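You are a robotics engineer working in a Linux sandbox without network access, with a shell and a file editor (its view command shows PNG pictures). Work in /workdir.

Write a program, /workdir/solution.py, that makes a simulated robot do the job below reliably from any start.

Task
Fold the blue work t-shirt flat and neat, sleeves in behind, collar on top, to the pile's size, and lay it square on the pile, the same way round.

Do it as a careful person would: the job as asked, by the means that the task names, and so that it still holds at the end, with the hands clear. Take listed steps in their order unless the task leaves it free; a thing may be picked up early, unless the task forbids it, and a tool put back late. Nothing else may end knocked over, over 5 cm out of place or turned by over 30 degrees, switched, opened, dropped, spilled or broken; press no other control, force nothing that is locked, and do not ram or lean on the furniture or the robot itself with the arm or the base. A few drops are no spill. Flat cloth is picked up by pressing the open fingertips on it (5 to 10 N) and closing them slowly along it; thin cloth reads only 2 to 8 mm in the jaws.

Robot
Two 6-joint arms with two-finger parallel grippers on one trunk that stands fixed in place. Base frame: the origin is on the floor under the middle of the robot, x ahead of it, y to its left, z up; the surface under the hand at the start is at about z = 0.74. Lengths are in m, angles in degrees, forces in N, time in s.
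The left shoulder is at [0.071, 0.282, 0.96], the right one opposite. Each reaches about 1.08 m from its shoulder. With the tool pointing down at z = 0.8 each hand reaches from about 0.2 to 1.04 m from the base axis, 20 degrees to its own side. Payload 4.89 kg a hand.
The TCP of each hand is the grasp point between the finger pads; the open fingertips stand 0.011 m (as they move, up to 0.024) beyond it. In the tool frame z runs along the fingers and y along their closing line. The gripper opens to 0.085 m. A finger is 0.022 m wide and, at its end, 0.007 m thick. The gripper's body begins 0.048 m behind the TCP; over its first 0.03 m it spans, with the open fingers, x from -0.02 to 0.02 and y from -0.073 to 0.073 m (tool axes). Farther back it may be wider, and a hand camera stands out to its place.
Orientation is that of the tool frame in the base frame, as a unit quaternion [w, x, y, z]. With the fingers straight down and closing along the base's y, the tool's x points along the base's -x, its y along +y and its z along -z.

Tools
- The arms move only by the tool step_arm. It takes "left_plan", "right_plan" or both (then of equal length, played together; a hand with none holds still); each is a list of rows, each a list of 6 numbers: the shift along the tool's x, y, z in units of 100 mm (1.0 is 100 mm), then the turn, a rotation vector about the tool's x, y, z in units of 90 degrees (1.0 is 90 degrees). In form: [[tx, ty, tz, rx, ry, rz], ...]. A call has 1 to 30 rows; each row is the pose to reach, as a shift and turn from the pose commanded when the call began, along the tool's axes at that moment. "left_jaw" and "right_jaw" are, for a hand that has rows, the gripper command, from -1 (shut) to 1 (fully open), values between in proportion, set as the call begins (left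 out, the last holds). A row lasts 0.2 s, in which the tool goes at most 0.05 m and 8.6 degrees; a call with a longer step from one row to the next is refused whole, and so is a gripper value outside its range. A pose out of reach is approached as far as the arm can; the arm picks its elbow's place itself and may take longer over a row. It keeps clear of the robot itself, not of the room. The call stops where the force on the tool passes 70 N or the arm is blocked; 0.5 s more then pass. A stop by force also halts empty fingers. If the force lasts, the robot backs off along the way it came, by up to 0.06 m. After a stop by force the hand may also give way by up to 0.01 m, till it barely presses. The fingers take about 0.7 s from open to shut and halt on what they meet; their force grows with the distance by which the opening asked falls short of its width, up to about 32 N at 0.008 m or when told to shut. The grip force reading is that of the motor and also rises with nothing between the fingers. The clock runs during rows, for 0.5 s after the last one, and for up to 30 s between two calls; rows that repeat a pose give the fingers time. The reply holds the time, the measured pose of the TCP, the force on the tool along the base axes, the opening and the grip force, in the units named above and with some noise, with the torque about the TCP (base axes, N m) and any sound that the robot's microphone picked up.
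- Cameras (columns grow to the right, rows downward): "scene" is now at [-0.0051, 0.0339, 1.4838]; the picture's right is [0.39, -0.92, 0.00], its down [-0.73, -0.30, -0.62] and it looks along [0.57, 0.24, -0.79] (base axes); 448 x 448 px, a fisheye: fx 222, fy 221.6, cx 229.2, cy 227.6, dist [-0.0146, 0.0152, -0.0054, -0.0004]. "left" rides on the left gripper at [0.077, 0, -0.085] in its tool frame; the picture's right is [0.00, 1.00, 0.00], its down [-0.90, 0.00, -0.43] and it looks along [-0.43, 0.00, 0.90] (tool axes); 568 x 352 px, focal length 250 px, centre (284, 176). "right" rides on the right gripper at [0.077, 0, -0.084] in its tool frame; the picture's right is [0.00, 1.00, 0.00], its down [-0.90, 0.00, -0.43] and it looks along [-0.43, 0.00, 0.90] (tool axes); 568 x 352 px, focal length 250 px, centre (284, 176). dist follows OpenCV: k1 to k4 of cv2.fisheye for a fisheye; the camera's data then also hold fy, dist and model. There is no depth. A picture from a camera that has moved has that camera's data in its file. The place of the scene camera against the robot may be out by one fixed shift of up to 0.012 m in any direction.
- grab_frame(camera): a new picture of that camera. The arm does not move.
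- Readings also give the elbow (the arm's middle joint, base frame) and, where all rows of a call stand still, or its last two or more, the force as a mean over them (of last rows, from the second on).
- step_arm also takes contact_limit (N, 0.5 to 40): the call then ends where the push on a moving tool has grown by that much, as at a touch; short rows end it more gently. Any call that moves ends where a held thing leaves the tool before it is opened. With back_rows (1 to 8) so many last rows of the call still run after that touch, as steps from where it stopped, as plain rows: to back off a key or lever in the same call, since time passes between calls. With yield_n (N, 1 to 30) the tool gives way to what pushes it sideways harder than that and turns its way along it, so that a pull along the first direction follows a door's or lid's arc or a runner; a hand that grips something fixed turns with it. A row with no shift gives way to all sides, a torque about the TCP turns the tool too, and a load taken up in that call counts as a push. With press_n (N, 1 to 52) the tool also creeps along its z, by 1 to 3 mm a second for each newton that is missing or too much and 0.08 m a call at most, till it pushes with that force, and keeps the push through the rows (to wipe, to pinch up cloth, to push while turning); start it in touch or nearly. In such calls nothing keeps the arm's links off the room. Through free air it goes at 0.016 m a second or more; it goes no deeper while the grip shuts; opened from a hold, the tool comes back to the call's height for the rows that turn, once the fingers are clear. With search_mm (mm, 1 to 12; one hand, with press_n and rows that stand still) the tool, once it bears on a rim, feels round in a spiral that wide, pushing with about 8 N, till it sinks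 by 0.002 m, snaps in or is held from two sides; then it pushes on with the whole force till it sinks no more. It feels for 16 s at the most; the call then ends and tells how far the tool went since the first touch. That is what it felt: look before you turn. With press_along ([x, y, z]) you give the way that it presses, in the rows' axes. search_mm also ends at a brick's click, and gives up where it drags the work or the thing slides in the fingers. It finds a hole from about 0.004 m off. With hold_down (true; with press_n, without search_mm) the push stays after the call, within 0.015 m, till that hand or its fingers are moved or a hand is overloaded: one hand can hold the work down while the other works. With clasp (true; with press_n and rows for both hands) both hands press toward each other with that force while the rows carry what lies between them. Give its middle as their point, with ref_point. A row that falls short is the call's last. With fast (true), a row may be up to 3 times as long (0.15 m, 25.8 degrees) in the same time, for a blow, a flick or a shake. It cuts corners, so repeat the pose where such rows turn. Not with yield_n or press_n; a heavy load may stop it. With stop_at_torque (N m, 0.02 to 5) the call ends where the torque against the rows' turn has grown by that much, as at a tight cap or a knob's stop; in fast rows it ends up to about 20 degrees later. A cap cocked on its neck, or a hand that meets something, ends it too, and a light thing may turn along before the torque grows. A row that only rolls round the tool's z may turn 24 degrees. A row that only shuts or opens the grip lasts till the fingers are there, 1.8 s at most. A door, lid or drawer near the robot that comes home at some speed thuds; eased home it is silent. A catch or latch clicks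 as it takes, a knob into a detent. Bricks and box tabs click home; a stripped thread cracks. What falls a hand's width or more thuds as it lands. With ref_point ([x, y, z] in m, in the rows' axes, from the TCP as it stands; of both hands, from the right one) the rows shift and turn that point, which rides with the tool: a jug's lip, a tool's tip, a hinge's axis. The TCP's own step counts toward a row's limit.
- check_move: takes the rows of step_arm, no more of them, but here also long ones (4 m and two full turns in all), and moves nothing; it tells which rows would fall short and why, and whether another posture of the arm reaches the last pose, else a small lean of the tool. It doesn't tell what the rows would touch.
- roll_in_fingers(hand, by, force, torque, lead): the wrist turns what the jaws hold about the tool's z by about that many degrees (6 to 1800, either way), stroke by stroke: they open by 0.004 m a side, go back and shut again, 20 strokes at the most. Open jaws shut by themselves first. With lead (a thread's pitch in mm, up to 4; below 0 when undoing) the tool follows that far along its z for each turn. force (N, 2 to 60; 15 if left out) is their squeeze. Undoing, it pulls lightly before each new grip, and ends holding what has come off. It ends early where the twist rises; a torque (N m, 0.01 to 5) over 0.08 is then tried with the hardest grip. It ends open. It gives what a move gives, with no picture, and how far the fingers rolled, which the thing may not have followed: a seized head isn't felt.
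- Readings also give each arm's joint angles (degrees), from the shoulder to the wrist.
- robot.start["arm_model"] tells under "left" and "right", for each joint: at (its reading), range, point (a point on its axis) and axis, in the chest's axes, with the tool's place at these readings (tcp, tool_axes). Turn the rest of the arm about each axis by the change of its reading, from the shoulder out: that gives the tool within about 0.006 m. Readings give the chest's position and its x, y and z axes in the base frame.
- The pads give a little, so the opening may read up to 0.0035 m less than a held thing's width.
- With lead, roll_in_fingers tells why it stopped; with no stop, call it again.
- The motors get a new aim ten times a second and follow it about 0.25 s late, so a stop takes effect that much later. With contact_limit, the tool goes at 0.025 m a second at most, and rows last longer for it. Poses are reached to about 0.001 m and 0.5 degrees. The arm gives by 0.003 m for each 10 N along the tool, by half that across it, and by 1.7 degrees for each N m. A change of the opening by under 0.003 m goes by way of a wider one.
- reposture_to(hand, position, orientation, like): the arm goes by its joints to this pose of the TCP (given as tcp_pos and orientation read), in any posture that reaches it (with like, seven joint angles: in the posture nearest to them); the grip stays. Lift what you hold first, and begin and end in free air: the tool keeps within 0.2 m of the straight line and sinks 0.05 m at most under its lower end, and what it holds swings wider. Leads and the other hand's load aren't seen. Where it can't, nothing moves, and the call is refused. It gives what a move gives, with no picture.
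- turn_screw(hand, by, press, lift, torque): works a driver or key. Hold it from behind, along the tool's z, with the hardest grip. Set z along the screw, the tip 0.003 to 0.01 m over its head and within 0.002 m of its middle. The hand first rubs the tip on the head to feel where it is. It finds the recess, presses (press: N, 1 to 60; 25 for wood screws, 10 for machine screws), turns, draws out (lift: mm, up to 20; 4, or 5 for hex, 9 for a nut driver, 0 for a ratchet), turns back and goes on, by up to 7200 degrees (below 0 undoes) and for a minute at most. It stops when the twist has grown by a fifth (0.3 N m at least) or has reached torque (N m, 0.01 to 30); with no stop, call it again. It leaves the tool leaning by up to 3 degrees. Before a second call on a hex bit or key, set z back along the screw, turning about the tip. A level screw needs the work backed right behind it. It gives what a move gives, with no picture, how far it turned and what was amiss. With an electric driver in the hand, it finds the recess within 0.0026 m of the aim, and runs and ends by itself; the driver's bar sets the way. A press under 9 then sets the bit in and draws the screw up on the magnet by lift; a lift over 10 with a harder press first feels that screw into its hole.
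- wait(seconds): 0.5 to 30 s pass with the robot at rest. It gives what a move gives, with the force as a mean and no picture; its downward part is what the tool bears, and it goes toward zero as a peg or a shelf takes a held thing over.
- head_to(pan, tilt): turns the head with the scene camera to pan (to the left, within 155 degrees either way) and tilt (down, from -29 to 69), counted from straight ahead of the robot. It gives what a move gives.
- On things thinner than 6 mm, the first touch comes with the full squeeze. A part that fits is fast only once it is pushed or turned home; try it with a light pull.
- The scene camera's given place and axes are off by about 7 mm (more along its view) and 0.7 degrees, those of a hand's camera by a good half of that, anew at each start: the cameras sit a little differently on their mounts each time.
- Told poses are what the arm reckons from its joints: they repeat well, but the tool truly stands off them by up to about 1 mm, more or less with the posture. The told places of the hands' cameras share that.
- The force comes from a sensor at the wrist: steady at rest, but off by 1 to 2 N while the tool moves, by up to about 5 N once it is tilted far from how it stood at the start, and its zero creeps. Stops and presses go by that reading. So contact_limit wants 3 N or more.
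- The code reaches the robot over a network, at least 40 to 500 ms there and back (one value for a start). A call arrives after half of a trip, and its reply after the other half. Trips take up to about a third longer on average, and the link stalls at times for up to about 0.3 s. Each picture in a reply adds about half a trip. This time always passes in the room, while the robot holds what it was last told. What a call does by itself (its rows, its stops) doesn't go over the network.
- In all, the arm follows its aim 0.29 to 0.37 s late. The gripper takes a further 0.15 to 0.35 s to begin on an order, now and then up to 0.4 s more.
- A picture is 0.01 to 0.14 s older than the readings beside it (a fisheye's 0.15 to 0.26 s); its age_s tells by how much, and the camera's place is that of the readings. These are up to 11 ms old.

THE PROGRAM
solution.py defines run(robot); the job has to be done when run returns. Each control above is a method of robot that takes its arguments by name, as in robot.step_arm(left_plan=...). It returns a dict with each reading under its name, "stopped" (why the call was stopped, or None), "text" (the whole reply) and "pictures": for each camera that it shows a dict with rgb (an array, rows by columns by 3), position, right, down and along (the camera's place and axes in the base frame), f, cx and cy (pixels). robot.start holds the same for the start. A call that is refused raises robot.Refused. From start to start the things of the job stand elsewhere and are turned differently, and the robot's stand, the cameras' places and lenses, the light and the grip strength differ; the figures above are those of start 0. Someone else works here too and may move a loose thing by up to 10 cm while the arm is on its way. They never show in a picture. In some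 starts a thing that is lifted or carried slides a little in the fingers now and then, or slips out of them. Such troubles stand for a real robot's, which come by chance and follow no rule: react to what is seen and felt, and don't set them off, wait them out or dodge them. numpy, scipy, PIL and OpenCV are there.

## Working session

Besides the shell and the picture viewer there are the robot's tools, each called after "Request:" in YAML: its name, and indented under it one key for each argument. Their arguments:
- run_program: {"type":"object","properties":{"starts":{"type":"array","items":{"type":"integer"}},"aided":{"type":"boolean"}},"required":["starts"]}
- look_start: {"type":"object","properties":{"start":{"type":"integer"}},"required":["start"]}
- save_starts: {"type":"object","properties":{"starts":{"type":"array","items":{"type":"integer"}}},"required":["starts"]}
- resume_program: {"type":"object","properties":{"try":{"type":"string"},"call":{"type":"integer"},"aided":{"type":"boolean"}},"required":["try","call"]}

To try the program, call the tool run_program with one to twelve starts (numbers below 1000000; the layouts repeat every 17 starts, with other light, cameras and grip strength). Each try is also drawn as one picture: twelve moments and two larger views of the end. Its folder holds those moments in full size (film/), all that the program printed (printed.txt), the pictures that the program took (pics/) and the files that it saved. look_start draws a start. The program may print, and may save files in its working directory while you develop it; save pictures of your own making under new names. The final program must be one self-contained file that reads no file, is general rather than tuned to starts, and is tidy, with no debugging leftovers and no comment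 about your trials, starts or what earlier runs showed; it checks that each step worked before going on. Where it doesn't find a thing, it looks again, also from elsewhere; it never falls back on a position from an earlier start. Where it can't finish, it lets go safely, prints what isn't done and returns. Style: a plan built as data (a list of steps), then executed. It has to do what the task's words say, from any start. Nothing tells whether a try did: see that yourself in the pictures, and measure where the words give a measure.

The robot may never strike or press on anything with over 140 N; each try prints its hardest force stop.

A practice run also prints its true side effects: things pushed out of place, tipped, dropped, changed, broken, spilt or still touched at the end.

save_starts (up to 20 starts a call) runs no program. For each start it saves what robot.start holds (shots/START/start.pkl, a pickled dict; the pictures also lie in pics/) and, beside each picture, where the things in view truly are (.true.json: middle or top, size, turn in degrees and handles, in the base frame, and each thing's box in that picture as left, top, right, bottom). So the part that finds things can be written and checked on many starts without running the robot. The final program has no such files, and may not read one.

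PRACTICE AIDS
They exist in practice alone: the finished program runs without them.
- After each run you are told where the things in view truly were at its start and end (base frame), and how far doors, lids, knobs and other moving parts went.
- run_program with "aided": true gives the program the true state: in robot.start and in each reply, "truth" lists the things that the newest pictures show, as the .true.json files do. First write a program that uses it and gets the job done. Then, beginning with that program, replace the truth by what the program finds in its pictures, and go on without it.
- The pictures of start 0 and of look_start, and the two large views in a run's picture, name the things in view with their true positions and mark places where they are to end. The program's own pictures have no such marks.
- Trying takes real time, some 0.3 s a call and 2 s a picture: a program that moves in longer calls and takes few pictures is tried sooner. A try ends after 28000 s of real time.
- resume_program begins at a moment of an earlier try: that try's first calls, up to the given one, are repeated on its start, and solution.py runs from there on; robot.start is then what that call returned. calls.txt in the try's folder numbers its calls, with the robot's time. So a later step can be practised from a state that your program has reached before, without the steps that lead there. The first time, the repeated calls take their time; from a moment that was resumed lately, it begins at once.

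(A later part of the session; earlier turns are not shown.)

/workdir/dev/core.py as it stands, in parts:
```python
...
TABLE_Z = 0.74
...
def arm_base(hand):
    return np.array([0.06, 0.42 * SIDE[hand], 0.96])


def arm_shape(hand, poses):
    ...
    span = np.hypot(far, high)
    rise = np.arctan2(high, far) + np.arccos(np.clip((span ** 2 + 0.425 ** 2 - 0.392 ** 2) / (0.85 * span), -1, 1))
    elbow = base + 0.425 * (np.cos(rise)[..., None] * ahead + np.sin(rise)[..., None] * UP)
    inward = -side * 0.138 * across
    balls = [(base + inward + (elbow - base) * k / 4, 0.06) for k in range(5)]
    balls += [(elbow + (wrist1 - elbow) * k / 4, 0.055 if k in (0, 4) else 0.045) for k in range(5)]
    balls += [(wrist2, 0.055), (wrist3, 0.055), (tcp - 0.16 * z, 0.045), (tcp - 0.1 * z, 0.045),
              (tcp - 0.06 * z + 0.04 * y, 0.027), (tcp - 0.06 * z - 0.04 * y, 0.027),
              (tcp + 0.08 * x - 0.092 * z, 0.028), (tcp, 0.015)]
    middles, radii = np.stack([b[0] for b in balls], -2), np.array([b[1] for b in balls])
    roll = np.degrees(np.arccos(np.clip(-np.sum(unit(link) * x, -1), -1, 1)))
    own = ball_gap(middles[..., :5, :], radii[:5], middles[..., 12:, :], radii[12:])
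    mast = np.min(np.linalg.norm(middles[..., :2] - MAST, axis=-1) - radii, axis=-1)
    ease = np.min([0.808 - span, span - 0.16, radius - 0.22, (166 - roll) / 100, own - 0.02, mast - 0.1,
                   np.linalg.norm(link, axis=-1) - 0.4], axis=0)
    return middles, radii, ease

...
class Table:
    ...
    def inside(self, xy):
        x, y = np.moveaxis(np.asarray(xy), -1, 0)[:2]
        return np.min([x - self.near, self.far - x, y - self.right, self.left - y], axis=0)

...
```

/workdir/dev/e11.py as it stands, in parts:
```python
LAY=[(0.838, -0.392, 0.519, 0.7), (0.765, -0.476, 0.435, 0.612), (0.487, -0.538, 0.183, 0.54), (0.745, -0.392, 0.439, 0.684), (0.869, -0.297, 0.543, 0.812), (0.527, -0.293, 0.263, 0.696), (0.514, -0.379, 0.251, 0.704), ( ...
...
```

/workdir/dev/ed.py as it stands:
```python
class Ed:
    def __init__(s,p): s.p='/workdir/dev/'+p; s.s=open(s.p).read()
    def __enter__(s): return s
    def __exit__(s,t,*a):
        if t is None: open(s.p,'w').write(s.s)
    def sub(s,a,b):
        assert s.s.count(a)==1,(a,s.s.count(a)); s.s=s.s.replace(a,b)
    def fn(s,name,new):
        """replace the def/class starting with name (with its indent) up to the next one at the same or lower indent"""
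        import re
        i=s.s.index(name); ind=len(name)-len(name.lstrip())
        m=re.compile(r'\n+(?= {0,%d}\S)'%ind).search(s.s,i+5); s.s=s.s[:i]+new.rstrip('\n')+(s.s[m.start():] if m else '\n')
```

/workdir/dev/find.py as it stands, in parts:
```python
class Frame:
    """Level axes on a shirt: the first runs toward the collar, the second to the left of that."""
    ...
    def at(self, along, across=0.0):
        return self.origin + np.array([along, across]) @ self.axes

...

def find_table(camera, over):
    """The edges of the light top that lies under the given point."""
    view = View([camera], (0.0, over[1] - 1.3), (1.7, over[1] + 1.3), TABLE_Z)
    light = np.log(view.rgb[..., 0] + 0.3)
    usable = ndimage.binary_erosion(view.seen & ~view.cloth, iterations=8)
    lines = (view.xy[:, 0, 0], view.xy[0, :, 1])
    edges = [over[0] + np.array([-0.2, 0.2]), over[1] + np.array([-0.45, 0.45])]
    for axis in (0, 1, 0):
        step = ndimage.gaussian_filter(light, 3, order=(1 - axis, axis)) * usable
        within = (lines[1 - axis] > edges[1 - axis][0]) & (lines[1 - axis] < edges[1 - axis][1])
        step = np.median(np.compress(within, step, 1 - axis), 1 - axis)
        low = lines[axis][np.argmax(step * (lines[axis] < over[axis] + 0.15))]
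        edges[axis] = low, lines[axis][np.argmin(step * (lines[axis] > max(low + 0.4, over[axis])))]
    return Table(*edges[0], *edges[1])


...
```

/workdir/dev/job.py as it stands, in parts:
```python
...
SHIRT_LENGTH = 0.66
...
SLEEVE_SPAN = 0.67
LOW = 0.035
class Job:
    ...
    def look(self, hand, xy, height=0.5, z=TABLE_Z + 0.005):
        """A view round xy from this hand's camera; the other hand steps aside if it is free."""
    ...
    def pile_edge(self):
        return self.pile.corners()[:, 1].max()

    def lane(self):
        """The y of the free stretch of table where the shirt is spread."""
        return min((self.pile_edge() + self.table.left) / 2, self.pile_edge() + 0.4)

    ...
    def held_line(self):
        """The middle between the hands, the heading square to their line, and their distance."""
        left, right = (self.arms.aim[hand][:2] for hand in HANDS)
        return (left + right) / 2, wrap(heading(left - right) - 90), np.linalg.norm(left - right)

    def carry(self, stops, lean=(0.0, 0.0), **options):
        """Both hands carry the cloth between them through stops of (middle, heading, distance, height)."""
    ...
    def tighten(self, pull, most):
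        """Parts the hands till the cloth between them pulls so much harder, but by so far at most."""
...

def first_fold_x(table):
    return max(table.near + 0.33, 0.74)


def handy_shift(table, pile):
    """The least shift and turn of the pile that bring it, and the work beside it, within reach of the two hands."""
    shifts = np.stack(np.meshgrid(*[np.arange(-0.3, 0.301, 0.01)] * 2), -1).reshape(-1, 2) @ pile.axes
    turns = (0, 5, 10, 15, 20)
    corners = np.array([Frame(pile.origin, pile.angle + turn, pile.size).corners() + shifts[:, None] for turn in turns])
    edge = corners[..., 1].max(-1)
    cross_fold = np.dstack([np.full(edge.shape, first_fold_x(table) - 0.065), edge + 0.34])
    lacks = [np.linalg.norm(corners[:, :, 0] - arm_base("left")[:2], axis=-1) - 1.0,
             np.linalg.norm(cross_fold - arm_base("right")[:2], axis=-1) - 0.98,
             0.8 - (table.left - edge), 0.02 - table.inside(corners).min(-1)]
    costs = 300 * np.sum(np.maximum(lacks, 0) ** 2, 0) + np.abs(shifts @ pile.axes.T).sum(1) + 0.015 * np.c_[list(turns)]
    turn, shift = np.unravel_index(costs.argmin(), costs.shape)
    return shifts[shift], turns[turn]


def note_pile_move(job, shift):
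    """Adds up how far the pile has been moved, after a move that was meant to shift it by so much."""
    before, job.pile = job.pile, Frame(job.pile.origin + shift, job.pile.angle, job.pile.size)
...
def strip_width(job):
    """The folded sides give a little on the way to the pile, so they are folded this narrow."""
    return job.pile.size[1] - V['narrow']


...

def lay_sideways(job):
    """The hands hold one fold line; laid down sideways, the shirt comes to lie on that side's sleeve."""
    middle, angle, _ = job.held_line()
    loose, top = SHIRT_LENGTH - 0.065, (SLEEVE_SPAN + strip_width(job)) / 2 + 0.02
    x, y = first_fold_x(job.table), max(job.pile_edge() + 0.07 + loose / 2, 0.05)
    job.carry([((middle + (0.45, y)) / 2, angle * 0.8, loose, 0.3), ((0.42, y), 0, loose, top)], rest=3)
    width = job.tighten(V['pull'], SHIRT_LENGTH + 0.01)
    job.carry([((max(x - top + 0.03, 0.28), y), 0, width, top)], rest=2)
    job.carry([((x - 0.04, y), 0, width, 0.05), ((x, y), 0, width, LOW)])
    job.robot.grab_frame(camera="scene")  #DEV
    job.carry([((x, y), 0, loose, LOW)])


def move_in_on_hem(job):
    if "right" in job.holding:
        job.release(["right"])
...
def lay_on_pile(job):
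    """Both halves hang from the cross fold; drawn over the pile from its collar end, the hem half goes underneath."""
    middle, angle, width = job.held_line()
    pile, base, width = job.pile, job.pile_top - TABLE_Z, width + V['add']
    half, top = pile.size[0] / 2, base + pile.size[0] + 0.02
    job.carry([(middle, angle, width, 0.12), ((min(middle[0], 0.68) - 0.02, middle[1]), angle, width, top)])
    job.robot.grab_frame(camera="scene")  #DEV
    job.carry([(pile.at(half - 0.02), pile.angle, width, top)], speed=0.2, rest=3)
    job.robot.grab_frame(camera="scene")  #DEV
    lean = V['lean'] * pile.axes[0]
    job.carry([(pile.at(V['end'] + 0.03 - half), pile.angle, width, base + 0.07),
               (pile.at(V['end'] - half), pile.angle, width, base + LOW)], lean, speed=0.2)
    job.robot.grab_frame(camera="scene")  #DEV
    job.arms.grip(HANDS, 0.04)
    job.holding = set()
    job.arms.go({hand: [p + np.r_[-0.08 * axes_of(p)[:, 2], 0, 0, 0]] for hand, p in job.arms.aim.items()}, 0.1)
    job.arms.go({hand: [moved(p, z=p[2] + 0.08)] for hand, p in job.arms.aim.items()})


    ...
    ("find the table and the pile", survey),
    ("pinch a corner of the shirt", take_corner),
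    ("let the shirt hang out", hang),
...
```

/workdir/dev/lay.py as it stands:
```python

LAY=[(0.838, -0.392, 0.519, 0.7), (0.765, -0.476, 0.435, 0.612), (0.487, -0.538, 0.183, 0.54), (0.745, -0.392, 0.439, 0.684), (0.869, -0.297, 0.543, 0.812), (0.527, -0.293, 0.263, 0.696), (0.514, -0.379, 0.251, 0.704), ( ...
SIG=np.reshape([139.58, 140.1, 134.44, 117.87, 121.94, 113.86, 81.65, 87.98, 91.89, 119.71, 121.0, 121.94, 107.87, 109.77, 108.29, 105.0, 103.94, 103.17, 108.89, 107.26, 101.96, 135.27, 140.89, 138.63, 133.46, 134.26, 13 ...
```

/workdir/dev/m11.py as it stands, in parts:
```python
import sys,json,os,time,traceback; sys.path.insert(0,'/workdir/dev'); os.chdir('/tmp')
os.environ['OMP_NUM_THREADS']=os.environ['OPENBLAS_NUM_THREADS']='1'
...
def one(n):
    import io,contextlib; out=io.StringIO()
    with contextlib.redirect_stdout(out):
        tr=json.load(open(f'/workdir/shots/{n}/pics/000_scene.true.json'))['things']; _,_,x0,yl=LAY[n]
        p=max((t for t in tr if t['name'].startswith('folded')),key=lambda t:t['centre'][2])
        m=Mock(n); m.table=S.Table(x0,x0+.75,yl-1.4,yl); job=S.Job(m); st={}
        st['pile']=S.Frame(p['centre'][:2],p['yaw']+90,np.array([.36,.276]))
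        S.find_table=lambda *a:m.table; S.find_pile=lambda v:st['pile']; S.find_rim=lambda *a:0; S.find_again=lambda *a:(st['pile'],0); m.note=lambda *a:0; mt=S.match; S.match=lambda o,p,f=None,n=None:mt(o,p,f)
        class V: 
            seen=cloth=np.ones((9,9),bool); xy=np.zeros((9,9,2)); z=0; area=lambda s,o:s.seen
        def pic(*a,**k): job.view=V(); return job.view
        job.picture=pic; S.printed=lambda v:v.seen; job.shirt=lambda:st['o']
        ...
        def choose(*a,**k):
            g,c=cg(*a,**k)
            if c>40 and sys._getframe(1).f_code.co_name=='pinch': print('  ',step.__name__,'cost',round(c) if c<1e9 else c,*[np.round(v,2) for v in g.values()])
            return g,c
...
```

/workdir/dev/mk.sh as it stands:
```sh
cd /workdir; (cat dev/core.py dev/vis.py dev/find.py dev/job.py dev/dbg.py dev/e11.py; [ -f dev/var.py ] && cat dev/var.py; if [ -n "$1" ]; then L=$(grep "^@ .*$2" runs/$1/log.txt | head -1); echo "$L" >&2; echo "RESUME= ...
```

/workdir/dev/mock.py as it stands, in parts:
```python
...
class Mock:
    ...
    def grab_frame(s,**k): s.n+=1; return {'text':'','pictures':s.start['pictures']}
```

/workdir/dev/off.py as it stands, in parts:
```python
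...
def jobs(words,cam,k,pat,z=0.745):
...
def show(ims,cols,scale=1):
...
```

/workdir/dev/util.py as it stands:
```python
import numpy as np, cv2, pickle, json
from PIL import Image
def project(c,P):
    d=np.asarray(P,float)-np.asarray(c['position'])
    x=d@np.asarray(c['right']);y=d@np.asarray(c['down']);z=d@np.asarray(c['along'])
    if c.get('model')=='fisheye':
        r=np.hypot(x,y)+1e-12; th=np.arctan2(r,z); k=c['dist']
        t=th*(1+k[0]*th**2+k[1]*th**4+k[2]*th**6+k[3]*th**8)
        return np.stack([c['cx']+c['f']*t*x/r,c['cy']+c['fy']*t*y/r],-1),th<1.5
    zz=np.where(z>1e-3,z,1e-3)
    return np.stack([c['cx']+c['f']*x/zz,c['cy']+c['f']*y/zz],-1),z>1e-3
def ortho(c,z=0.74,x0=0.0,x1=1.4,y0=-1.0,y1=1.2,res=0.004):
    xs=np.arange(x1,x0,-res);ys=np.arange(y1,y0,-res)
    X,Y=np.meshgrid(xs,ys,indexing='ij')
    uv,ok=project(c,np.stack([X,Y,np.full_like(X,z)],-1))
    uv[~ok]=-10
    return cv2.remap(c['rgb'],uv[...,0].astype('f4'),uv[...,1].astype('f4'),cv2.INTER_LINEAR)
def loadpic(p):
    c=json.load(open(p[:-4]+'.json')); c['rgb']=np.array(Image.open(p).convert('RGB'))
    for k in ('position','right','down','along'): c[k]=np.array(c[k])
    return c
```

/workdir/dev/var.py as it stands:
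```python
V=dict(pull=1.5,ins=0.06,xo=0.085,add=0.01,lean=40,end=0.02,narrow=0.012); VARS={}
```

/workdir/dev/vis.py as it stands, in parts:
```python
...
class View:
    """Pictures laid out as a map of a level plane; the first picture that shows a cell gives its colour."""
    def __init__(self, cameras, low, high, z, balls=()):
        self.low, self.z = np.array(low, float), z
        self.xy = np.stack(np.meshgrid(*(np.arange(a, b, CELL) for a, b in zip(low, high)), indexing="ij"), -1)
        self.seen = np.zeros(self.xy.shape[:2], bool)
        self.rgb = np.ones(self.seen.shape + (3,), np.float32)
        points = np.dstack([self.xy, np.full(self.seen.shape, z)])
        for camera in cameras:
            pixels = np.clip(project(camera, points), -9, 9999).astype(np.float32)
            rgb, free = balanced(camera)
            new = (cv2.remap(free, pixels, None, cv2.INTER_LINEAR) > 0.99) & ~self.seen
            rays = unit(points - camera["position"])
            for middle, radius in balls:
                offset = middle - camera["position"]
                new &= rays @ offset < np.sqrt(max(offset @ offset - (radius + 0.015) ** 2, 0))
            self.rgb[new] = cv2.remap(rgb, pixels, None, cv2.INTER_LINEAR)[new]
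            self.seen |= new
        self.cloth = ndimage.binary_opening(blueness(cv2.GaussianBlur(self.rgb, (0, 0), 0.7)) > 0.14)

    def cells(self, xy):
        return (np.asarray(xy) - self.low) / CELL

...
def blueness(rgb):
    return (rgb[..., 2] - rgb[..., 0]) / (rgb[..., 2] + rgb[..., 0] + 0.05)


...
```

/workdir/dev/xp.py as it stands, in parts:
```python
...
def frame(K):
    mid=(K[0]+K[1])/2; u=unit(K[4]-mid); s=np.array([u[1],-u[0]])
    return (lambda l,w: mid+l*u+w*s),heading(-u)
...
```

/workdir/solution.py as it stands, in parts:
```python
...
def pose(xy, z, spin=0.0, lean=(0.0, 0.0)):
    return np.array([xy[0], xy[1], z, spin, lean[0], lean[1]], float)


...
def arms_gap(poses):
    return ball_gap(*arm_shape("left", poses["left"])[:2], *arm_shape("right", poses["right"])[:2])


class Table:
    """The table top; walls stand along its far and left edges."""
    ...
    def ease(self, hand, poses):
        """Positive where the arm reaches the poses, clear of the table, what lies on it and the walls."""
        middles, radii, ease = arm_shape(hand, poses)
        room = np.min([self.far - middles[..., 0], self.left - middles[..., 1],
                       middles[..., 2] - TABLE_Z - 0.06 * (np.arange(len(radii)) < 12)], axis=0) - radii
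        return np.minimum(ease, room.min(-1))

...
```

```bash
cd /workdir && cat > /tmp/t.py <<'E'
import sys; sys.path.insert(0,'/workdir')
from solution import *
for (x,y,x0,yl) in [(0.62,0.19,.327,.7),(0.62,0.02,.183,.54),(0.73,0.23,.519,.7),(0.77,0.22,.559,.948),(0.705,0.27,.491,.856)]:
  T=Table(x0,x0+.75,yl-1.4,yl)
  for sep in (0.13,0.145,0.16):
    out=[]
    for rs in (0,180):
        t=np.arange(-40,41,10.)
        L=np.array([pose((x-sep/2,y),.753,0,(a,0)) for a in t]); R=np.array([pose((x+sep/2,y),.753,rs,(a,0)) for a in t])
        g=arms_gap({'left':L[:,None],'right':R[None]}); ok=(T.ease('left',L)>0)[:,None]&(T.ease('right',R)>0)
        g=np.where(ok,g,-1); i,j=np.unravel_index(g.argmax(),g.shape)
        c=np.where(g>0.03,np.abs(t)[:,None]+np.abs(t),999); k,l=np.unravel_index(c.argmin(),c.shape)
        out.append(f"spin{rs}: best {g.max():.3f} at {t[i]},{t[j]}; least lean {(t[k],t[l]) if c.min()<999 else None}".replace('np.float64',''))
    print(x,y,sep,*out)
E
python3 /tmp/t.py
```

```text
0.62 0.19 0.13 spin0: best -1.000 at -40.0,-40.0; least lean None spin180: best -1.000 at -40.0,-40.0; least lean None
0.62 0.19 0.145 spin0: best -1.000 at -40.0,-40.0; least lean None spin180: best -1.000 at -40.0,-40.0; least lean None
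0.62 0.19 0.16 spin0: best -1.000 at -40.0,-40.0; least lean None spin180: best -1.000 at -40.0,-40.0; least lean None
0.62 0.02 0.13 spin0: best -1.000 at -40.0,-40.0; least lean None spin180: best -1.000 at -40.0,-40.0; least lean None
0.62 0.02 0.145 spin0: best -1.000 at -40.0,-40.0; least lean None spin180: best -1.000 at -40.0,-40.0; least lean None
0.62 0.02 0.16 spin0: best -1.000 at -40.0,-40.0; least lean None spin180: best -1.000 at -40.0,-40.0; least lean None
0.73 0.23 0.13 spin0: best -1.000 at -40.0,-40.0; least lean None spin180: best -1.000 at -40.0,-40.0; least lean None
0.73 0.23 0.145 spin0: best -1.000 at -40.0,-40.0; least lean None spin180: best -1.000 at -40.0,-40.0; least lean None
0.73 0.23 0.16 spin0: best -1.000 at -40.0,-40.0; least lean None spin180: best -1.000 at -40.0,-40.0; least lean None
0.77 0.22 0.13 spin0: best -1.000 at -40.0,-40.0; least lean None spin180: best -1.000 at -40.0,-40.0; least lean None
0.77 0.22 0.145 spin0: best -1.000 at -40.0,-40.0; least lean None spin180: best -1.000 at -40.0,-40.0; least lean None
0.77 0.22 0.16 spin0: best -1.000 at -40.0,-40.0; least lean None spin180: best -1.000 at -40.0,-40.0; least lean None
0.705 0.27 0.13 spin0: best -1.000 at -40.0,-40.0; least lean None spin180: best -1.000 at -40.0,-40.0; least lean None
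0.705 0.27 0.145 spin0: best -1.000 at -40.0,-40.0; least lean None spin180: best -1.000 at -40.0,-40.0; least lean None
0.705 0.27 0.16 spin0: best -1.000 at -40.0,-40.0; least lean None spin180: best -1.000 at -40.0,-40.0; least lean None
```

```bash
cd /workdir && sed -i 's/(tcp, 0.015)\]/(tcp, 0.01)]/' dev/core.py && sh dev/mk.sh && python3 /tmp/t.py; python3 dev/m11.py | grep -v calls | cut -c1-170
```

```text
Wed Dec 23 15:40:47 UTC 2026
0.62 0.19 0.13 spin0: best 0.061 at 40.0,-10.0; least lean ((30.0), (-10.0)) spin180: best 0.110 at 40.0,-10.0; least lean ((10.0), (-10.0))
0.62 0.19 0.145 spin0: best 0.076 at 40.0,-10.0; least lean ((20.0), (-10.0)) spin180: best 0.125 at 40.0,-10.0; least lean ((10.0), (-10.0))
0.62 0.19 0.16 spin0: best 0.091 at 40.0,-10.0; least lean ((10.0), (-10.0)) spin180: best 0.140 at 40.0,-10.0; least lean ((10.0), (-10.0))
0.62 0.02 0.13 spin0: best 0.103 at 40.0,-30.0; least lean ((0.0), (-30.0)) spin180: best 0.110 at 20.0,-30.0; least lean ((0.0), (-30.0))
0.62 0.02 0.145 spin0: best 0.118 at 40.0,-30.0; least lean ((0.0), (-30.0)) spin180: best 0.125 at 30.0,-20.0; least lean ((0.0), (-20.0))
0.62 0.02 0.16 spin0: best 0.119 at 40.0,-30.0; least lean ((0.0), (-20.0)) spin180: best 0.140 at 30.0,-20.0; least lean ((0.0), (-20.0))
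0.73 0.23 0.13 spin0: best -0.017 at 40.0,30.0; least lean None spin180: best -0.017 at 40.0,30.0; least lean None
0.73 0.23 0.145 spin0: best -0.010 at 40.0,30.0; least lean None spin180: best -0.010 at 40.0,30.0; least lean None
0.73 0.23 0.16 spin0: best -0.000 at 40.0,30.0; least lean None spin180: best -0.000 at 40.0,30.0; least lean None
0.77 0.22 0.13 spin0: best -0.048 at 30.0,40.0; least lean None spin180: best -0.048 at 30.0,40.0; least lean None
0.77 0.22 0.145 spin0: best -0.043 at 40.0,40.0; least lean None spin180: best -0.043 at 40.0,40.0; least lean None
0.77 0.22 0.16 spin0: best -1.000 at -40.0,-40.0; least lean None spin180: best -1.000 at -40.0,-40.0; least lean None
0.705 0.27 0.13 spin0: best -0.012 at 40.0,30.0; least lean None spin180: best -0.012 at 40.0,30.0; least lean None
0.705 0.27 0.145 spin0: best -0.035 at 40.0,40.0; least lean None spin180: best -0.035 at 40.0,40.0; least lean None
0.705 0.27 0.16 spin0: best -0.028 at 40.0,40.0; least lean None spin180: best -0.028 at 40.0,40.0; least lean None
layout 0
   slide [-0.06  0.1 ] 0
   take_cross_fold cost 180 [ 0.66  0.23  0.75 -0.   35.   -0.  ] [ 0.8   0.23  0.75 30.   17.32 10.  ]
call 109 {'left': (-0.001, 0, 1), 'right': (-0.001, 0, 1)}
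call 110 {'left': (-0.001, 0, 1), 'right': (-0.001, 0, 1)}
   push 1 -0.11
   push 0 0.03
layout 1
   slide [-0.13  0.1 ] 0
   take_cross_fold cost 60 [ 0.57  0.11  0.75 -0.   10.   -0.  ] [  0.72   0.11   0.75   0.   -20.    -0.  ]
call 108 {'left': (-0.001, 0, 1), 'right': (-0.001, 0, 1)}
call 109 {'left': (-0.001, 0, 1), 'right': (-0.001, 0, 1)}
   push 0 0.13
   push 1 -0.1
layout 2
   take_cross_fold cost 59 [0.55 0.02 0.75 0.   0.   0.  ] [  0.69   0.02   0.75   0.   -30.    -0.  ]
call 103 {'left': (-0.001, 0, 1), 'right': (-0.001, 0, 1)}
call 104 {'left': (-0.001, 0, 1), 'right': (-0.001, 0, 1)}
call 109 {'right': (-0.258, 23, 30)}
layout 3
   slide [-0.08  0.11] 0
   take_cross_fold cost 83 [ 0.58  0.22  0.75  0.   35.    0.  ] [ 0.72  0.22  0.75  0.   10.    0.  ]
call 108 {'left': (-0.001, 0, 1), 'right': (-0.001, 0, 1)}
call 109 {'left': (-0.001, 0, 1), 'right': (-0.001, 0, 1)}
   push 0 0.1
   push 1 -0.09
layout 4
   slide [-0.09 -0.02] 0
   take_cross_fold cost 194 [ 0.68  0.21  0.75  0.   40.    0.  ] [ 0.83  0.21  0.75 30.   24.25 14.  ]
call 109 {'left': (-0.001, 0, 1), 'right': (-0.001, 0, 1)}
call 110 {'left': (-0.001, 0, 1), 'right': (-0.001, 0, 1)}
   push 0 0.09
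layout 5
   take_cross_fold cost 63 [ 0.55  0.22  0.75  0.   28.    0.  ] [ 0.69  0.22  0.75 -0.    0.   -0.  ]
call 102 {'left': (-0.001, 0, 1), 'right': (-0.001, 0, 1)}
call 103 {'left': (-0.001, 0, 1), 'right': (-0.001, 0, 1)}
layout 6
   take_cross_fold cost 60 [ 0.55  0.14  0.75  0.   10.    0.  ] [  0.69   0.14   0.75   0.   -20.    -0.  ]
call 102 {'left': (-0.001, 0, 1), 'right': (-0.001, 0, 1)}
call 103 {'left': (-0.001, 0, 1), 'right': (-0.001, 0, 1)}
layout 7
   slide [-0.14  0.09] 0
   take_cross_fold cost 110 [ 0.65  0.19  0.75 -0.   35.   -0.  ] [ 0.79  0.19  0.75 10.    9.85  1.74]
call 109 {'left': (-0.001, 0, 1), 'right': (-0.001, 0, 1)}
call 110 {'left': (-0.001, 0, 1), 'right': (-0.001, 0, 1)}
call 113 {'right': (-0.052, 4, 24)}
   push 0 0.12
   push 1 -0.11
layout 8
   slide [-0.11 -0.23] 10
   take_cross_fold cost 194 [ 0.7   0.22  0.75  0.   40.    0.  ] [ 0.84  0.22  0.75 30.   24.25 14.  ]
call 109 {'left': (-0.001, 0, 1), 'right': (-0.001, 0, 1)}
call 110 {'left': (-0.001, 0, 1), 'right': (-0.001, 0, 1)}
   push 1 0.222
   push 0 0.119
   push 1 0.021
layout 9
   slide [-0.03  0.03] 0
   take_cross_fold cost 181 [ 0.61  0.28  0.75 -0.   35.   -0.  ] [ 0.76  0.28  0.75 30.   17.32 10.  ]
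call 109 {'left': (-0.001, 0, 1), 'right': (-0.001, 0, 1)}
call 110 {'left': (-0.001, 0, 1), 'right': (-0.001, 0, 1)}
   push 1 -0.04
layout 10
   take_cross_fold cost 63 [ 0.55  0.2   0.75  0.   20.    0.  ] [  0.69   0.2    0.75   0.   -10.    -0.  ]
call 102 {'left': (-0.001, 0, 1), 'right': (-0.001, 0, 1)}
call 103 {'left': (-0.001, 0, 1), 'right': (-0.001, 0, 1)}
layout 11
   take_cross_fold cost 63 [ 0.55  0.19  0.75  0.   20.    0.  ] [  0.69   0.19   0.75  -0.   -10.     0.  ]
call 102 {'left': (-0.001, 0, 1), 'right': (-0.001, 0, 1)}
call 103 {'left': (-0.001, 0, 1), 'right': (-0.001, 0, 1)}
layout 12
   slide [-0.06 -0.  ] 0
   take_cross_fold cost 60 [ 0.55  0.11  0.75  0.   10.    0.  ] [  0.7    0.11   0.75  -0.   -20.     0.  ]
call 108 {'left': (-0.001, 0, 1), 'right': (-0.001, 0, 1)}
call 109 {'left': (-0.001, 0, 1), 'right': (-0.001, 0, 1)}
   push 0 0.06
layout 13
   slide [-0.05  0.  ] 0
   take_cross_fold cost 63 [ 0.58  0.18  0.75 -0.   28.   -0.  ] [0.73 0.18 0.75 0.   0.   0.  ]
call 108 {'left': (-0.001, 0, 1), 'right': (-0.001, 0, 1)}
call 109 {'left': (-0.001, 0, 1), 'right': (-0.001, 0, 1)}
call 110 {'gap': (-0.001, 12, 20)}
call 112 ROW TOO LONG
call 112 ROW TOO LONG
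   push 0 0.05
layout 14
   slide [-0.09  0.05] 0
   take_cross_fold cost 59 [0.55 0.03 0.75 0.   0.   0.  ] [  0.69   0.03   0.75   0.   -30.    -0.  ]
call 109 {'left': (-0.001, 0, 1), 'right': (-0.001, 0, 1)}
call 110 {'left': (-0.001, 0, 1), 'right': (-0.001, 0, 1)}
call 115 {'right': (-0.074, 11, 28)}
call 123 {'right': (-0.005, 14, 21)}
   push 0 0.1
   push 1 -0.02
layout 15
   take_cross_fold cost 62 [ 0.55  0.19  0.75 -0.   20.   -0.  ] [  0.69   0.19   0.75  -0.   -10.     0.  ]
call 102 {'left': (-0.001, 0, 1), 'right': (-0.001, 0, 1)}
call 103 {'left': (-0.001, 0, 1), 'right': (-0.001, 0, 1)}
layout 16
   slide [-0.07 -0.09] 0
   take_cross_fold cost 195 [ 0.63  0.27  0.75 -0.   40.   -0.  ] [ 0.78  0.27  0.75 30.   24.25 14.  ]
call 109 {'left': (-0.001, 0, 1), 'right': (-0.001, 0, 1)}
call 110 {'left': (-0.001, 0, 1), 'right': (-0.001, 0, 1)}
   push 0 0.08
   push 1 0.08
```

```bash
cd /workdir/dev && python3 - <<'E'
from ed import Ed
with Ed('core.py') as e: e.sub("(tcp, 0.01)]","(tcp, 0.003)]")
with Ed('find.py') as e:
    e.fn("def find_table",'''def brightening(view, axis):
    """How fast the view gets lighter along this axis, away from cloth."""
    usable = ndimage.binary_erosion(view.seen & ~view.cloth, iterations=8)
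    return ndimage.gaussian_filter(np.log(view.rgb[..., 0] + 0.3), 3, order=(1 - axis, axis)) * usable


def find_table(camera, over):
    """The edges of the light top that lies under the given point."""
    view = View([camera], (0.0, over[1] - 1.3), (1.7, over[1] + 1.3), TABLE_Z)
    lines = (view.xy[:, 0, 0], view.xy[0, :, 1])
    edges = [over[0] + np.array([-0.2, 0.2]), over[1] + np.array([-0.45, 0.45])]
    for axis in (0, 1, 0):
        within = (lines[1 - axis] > edges[1 - axis][0]) & (lines[1 - axis] < edges[1 - axis][1])
        step = np.median(np.compress(within, brightening(view, axis), 1 - axis), 1 - axis)
        low = lines[axis][np.argmax(step * (lines[axis] < over[axis] + 0.15))]
        edges[axis] = low, lines[axis][np.argmin(step * (lines[axis] > max(low + 0.4, over[axis])))]
    return Table(*edges[0], *edges[1])


def find_near_edge(view, table):
    """The table's near edge in a closer view."""
    x, y = view.xy[:, 0, 0], view.xy[0, :, 1]
    step = brightening(view, 0)[:, y < table.left - 0.05].sum(1)
    return x[np.argmax(step * (np.abs(x - table.near) < 0.06))]
''')
E
cd ..; sh dev/mk.sh; cat > /tmp/t.py <<'E'
import sys; sys.path.insert(0,'/workdir/dev')
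from off import *
ims=[]
for w in ('pinch a corner','pinch the hem'):
  for j in jobs(w,'l',0,'018_*'):
    T=j.table; v=View([j.cam],(T.near-0.1,T.right),(T.far+.03,T.left+.03),0.74)
    n=int(re.search(r'start(\d+)',j.name).group(1))
    print(j.name,'scene',T.near,'hand',round(find_near_edge(v,T),4),'lay',LAY[n][2], 'far-.75',round(T.far-.75,3))
    im=v.rgb.copy(); im[v.cloth]*=[1,.5,1]; im[int(v.cells((find_near_edge(v,T),0))[0]+.5),::4]=(1,0,0); ims.append(im[:120,-440:])
show(ims,3)
E
rm -f /tmp/a.png; python3 /tmp/t.py
```

```text
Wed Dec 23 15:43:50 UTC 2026
018_start0/008_left scene 0.52 hand 0.5325 lay 0.519 far-.75 0.54
018_start10/008_left scene 0.22 hand 0.2375 lay 0.235 far-.75 0.203
018_start11/008_left scene 0.31 hand 0.3325 lay 0.327 far-.75 0.312
018_start15/008_left scene 0.24 hand 0.23 lay 0.255 far-.75 0.248
018_start2/008_left scene 0.165 hand 0.1775 lay 0.183 far-.75 0.17
018_start5/008_left scene 0.2525 hand 0.2325 lay 0.263 far-.75 0.255
018_start6/008_left scene 0.2275 hand 0.1275 lay 0.251 far-.75 0.24
018_start8/011_left scene 0.5575 hand 0.58 lay 0.559 far-.75 0.558
018_start0/088_left scene 0.52 hand 0.5325 lay 0.519 far-.75 0.54
018_start10/127_left scene 0.22 hand 0.12 lay 0.235 far-.75 0.203
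018_start11/075_left scene 0.31 hand 0.3325 lay 0.327 far-.75 0.312
018_start5/086_left scene 0.2525 hand 0.1525 lay 0.263 far-.75 0.255
018_start6/077_left scene 0.2275 hand 0.1275 lay 0.251 far-.75 0.24
018_start8/090_left scene 0.5575 hand 0.5775 lay 0.559 far-.75 0.558
```

View /tmp/a.png

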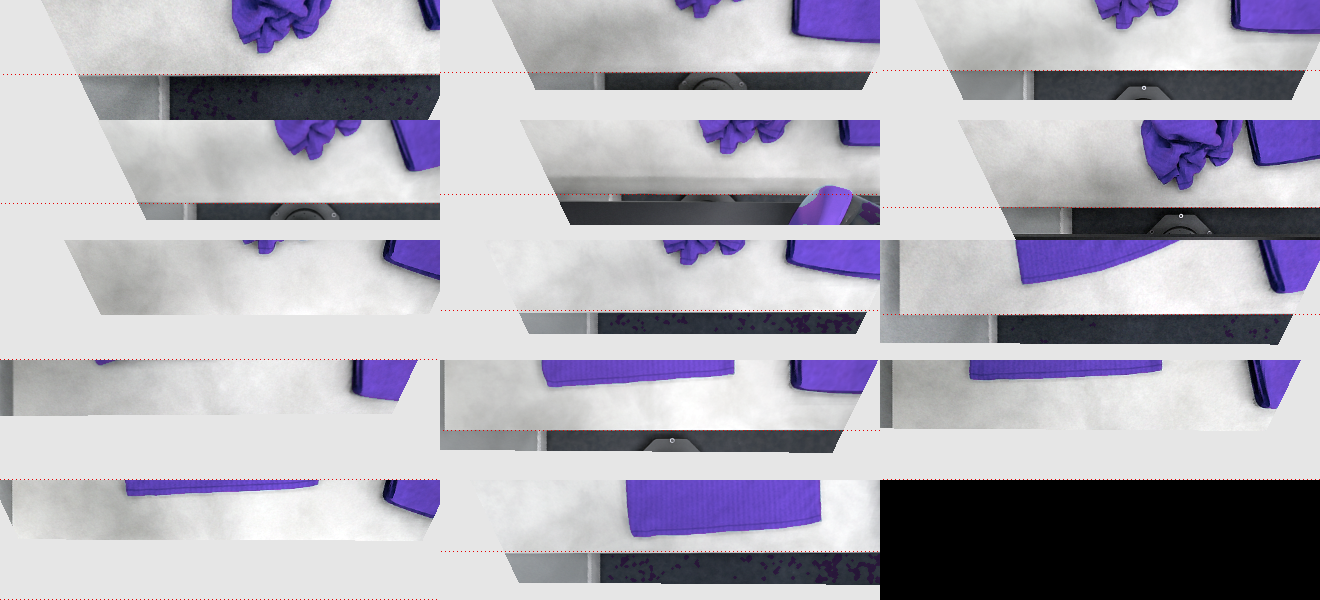

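```bash
cd /workdir/dev && python3 - <<'E'
from ed import Ed
with Ed('vis.py') as e:
    e.sub("        self.cloth = ndimage.binary_opening(blueness(cv2.GaussianBlur(self.rgb, (0, 0), 0.7)) > 0.14)",
"""        smooth = cv2.GaussianBlur(self.rgb, (0, 0), 0.7)
        self.cloth = ndimage.binary_opening((blueness(smooth) > 0.14) & (smooth[..., 2] - smooth[..., 0] > 0.11))""")
with Ed('find.py') as e:
    e.sub("""    step = brightening(view, 0)[:, y < table.left - 0.05].sum(1)
    return x[np.argmax(step * (np.abs(x - table.near) < 0.06))]""","""    step = brightening(view, 0)[:, y < table.left - 0.05].sum(1) * (np.abs(x - table.near) < 0.05)
    return x[step.argmax()] if step.max() > 1 else table.near""")
with Ed('job.py') as e:
    e.sub("def first_fold_x(table):\n    return max(table.near + 0.33, 0.74)",'''def check_near_edge(job):
    view = job.look("left", (max(job.table.near + 0.08, 0.45), job.lane()), 0.45, TABLE_Z)
    job.table.near = find_near_edge(view, job.table)


def first_fold_x(table):
    return max(table.near + 0.285, 0.74)''')
    e.sub('''    ("pinch a corner of''','''    ("look at the table's near edge", check_near_edge),\n    ("pinch a corner of''')
    e.fn("def handy_shift",'''def handy_shift(table, pile):
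    """The least shift and turn of the pile that bring it, and the work beside it, within reach of the two hands."""
    shifts = np.stack(np.meshgrid(*[np.arange(-0.32, 0.321, 0.01)] * 2), -1).reshape(-1, 2) @ pile.axes
    turns = np.array([0, 5, 10, 15, 20])
    turned = [Frame(pile.origin, pile.angle + turn, pile.size) for turn in turns]
    corners = np.array([frame.corners() + shifts[:, None] for frame in turned])
    over_collar = np.array([frame.at(pile.size[0] / 2 - 0.03, 0.08) + shifts for frame in turned])
    edge = corners[..., 1].max(-1)
    cross_fold = np.dstack([np.full(edge.shape, first_fold_x(table) - 0.055), edge + 0.325])
    lacks = [np.linalg.norm(over_collar - arm_base("left")[:2], axis=-1) - 1.0,
             np.linalg.norm(cross_fold - arm_base("right")[:2], axis=-1) - 0.93,
             0.5 - np.linalg.norm(corners.mean(2) - arm_base("right")[:2], axis=-1),
             0.8 - (table.left - edge), -0.01 - table.inside(corners).min(-1)]
    costs = 300 * np.sum(np.maximum(lacks, 0) ** 2, 0) + np.abs(shifts @ pile.axes.T).sum(1) + 0.015 * turns[:, None]
    turn, shift = np.unravel_index(costs.argmin(), costs.shape)
    return shifts[shift], turns[turn]
''')
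    e.sub("pile.at(half - 0.02)","pile.at(half - 0.03)")
    e.fn("def lay_sideways",'''def lay_sideways(job):
    """The hands hold one fold line; laid down sideways, the shirt comes to lie on that side's sleeve."""
    def stop(x, width, height):
        return (x, hem_y + width / 2), 0, width, height

    middle, angle, _ = job.held_line()
    loose, top = SHIRT_LENGTH - 0.065, (SLEEVE_SPAN + strip_width(job)) / 2 + 0.02
    end, hem_y = first_fold_x(job.table), max(job.pile_edge() + 0.05, -0.25)
    job.carry([((middle + stop(0.45, loose, 0)[0]) / 2, angle * 0.8, loose, 0.3), stop(0.42, loose, top)], rest=3)
    taut = job.tighten(V['pull'], SHIRT_LENGTH + 0.01)
    job.carry([stop(max(end - top + 0.03, 0.28), taut, top)], rest=2)
    job.carry([stop(end - 0.04, taut, 0.05), stop(end, taut, LOW)])
    job.robot.grab_frame(camera="scene")  #DEV
    job.carry([stop(end, loose, LOW)])
''')
with Ed('m11.py') as e:
    e.sub("_,_,x0,yl=LAY[n]","_,_,x0,yl=LAY[n]; x0+=(x0-.2)*.05; S.find_near_edge=lambda *a:x0")
    e.sub("if c>40 and","if c>70 and")
E
cd ..; sh dev/mk.sh;  python3 dev/m11.py | grep -v calls | cut -c1-170
```

```text
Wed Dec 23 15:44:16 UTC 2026
layout 0
   slide [-0.11  0.07] 0
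   take_cross_fold cost 82 [ 0.63  0.19  0.75 -0.   35.   -0.  ] [ 0.77  0.19  0.75  0.   10.    0.  ]
call 112 {'gap': (-0.008, 11, 21)}
   push 1 -0.1
   push 0 0.08
layout 1
   slide [-0.14  0.12] 0
   push 0 0.14
   push 1 -0.12
layout 2
   slide [0.07 0.09] 0
   push 1 -0.08
   push 0 -0.08
layout 3
   slide [-0.09  0.1 ] 0
   push 0 0.11
   push 1 -0.08
layout 4
   slide [-0.12 -0.03] 0
   take_cross_fold cost 134 [ 0.65  0.18  0.75  0.   28.    0.  ] [ 0.8   0.18  0.75 20.    9.4   3.42]
   push 0 0.12
layout 5
layout 6
   slide [0.04 0.  ] 0
   push 0 -0.04
layout 7
   slide [-0.15  0.11] 0
   take_cross_fold cost 82 [ 0.62  0.19  0.75  0.   35.    0.  ] [ 0.76  0.19  0.75  0.   10.    0.  ]
call 112 {'gap': (-0.003, 11, 21)}
   push 1 -0.13
   push 0 0.13
layout 8
   slide [-0.12 -0.25] 10
   take_cross_fold cost 158 [  0.67   0.18   0.75 -10.    39.39  -6.95] [ 0.82  0.18  0.75 10.   19.7   3.47]
   push 1 0.24
   push 0 0.132
   push 1 0.023
layout 9
   slide [-0.08  0.01] 0
   take_cross_fold cost 83 [ 0.58  0.24  0.75 -0.   35.   -0.  ] [ 0.72  0.24  0.75  0.   10.    0.  ]
   push 0 0.07
   push 1 -0.03
layout 10
   slide [ 0.05 -0.  ] 0
   push 0 -0.05
layout 11
layout 12
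   slide [-0.07  0.02] 0
   push 0 0.07
   push 1 -0.02
layout 13
   slide [-0.04  0.05] 0
   push 1 -0.06
   push 0 0.03
layout 14
   slide [0.05 0.15] 5
   push 1 -0.159
   push 0 -0.024
layout 15
   slide [0.04 0.01] 0
   push 0 -0.04
layout 16
   slide [-0.11 -0.12] 0
   take_cross_fold cost 83 [ 0.6   0.22  0.75 -0.   35.   -0.  ] [ 0.74  0.22  0.75  0.   10.    0.  ]
call 112 {'gap': (-0.001, 11, 21)}
   push 0 0.12
   push 1 0.11
```

```bash
cd /workdir; sed -i 's/             0.5 - np.linalg.norm(corners.mean/             0.46 - np.linalg.norm(corners.mean/' dev/job.py; sh dev/mk.sh;  python3 dev/m11.py 2 6 10 14 15 | grep -v calls | cut -c1-170
cat >> dev/var.py <<'E'
PLAN=PLAN[:4]
E
sh dev/mk.sh
```

```text
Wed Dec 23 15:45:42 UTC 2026
layout 2
   slide [0.02 0.05] 0
   push 1 -0.05
   push 0 -0.03
layout 6
layout 10
layout 14
   slide [0.02 0.14] 0
   push 1 -0.14
layout 15
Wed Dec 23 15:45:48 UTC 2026
```

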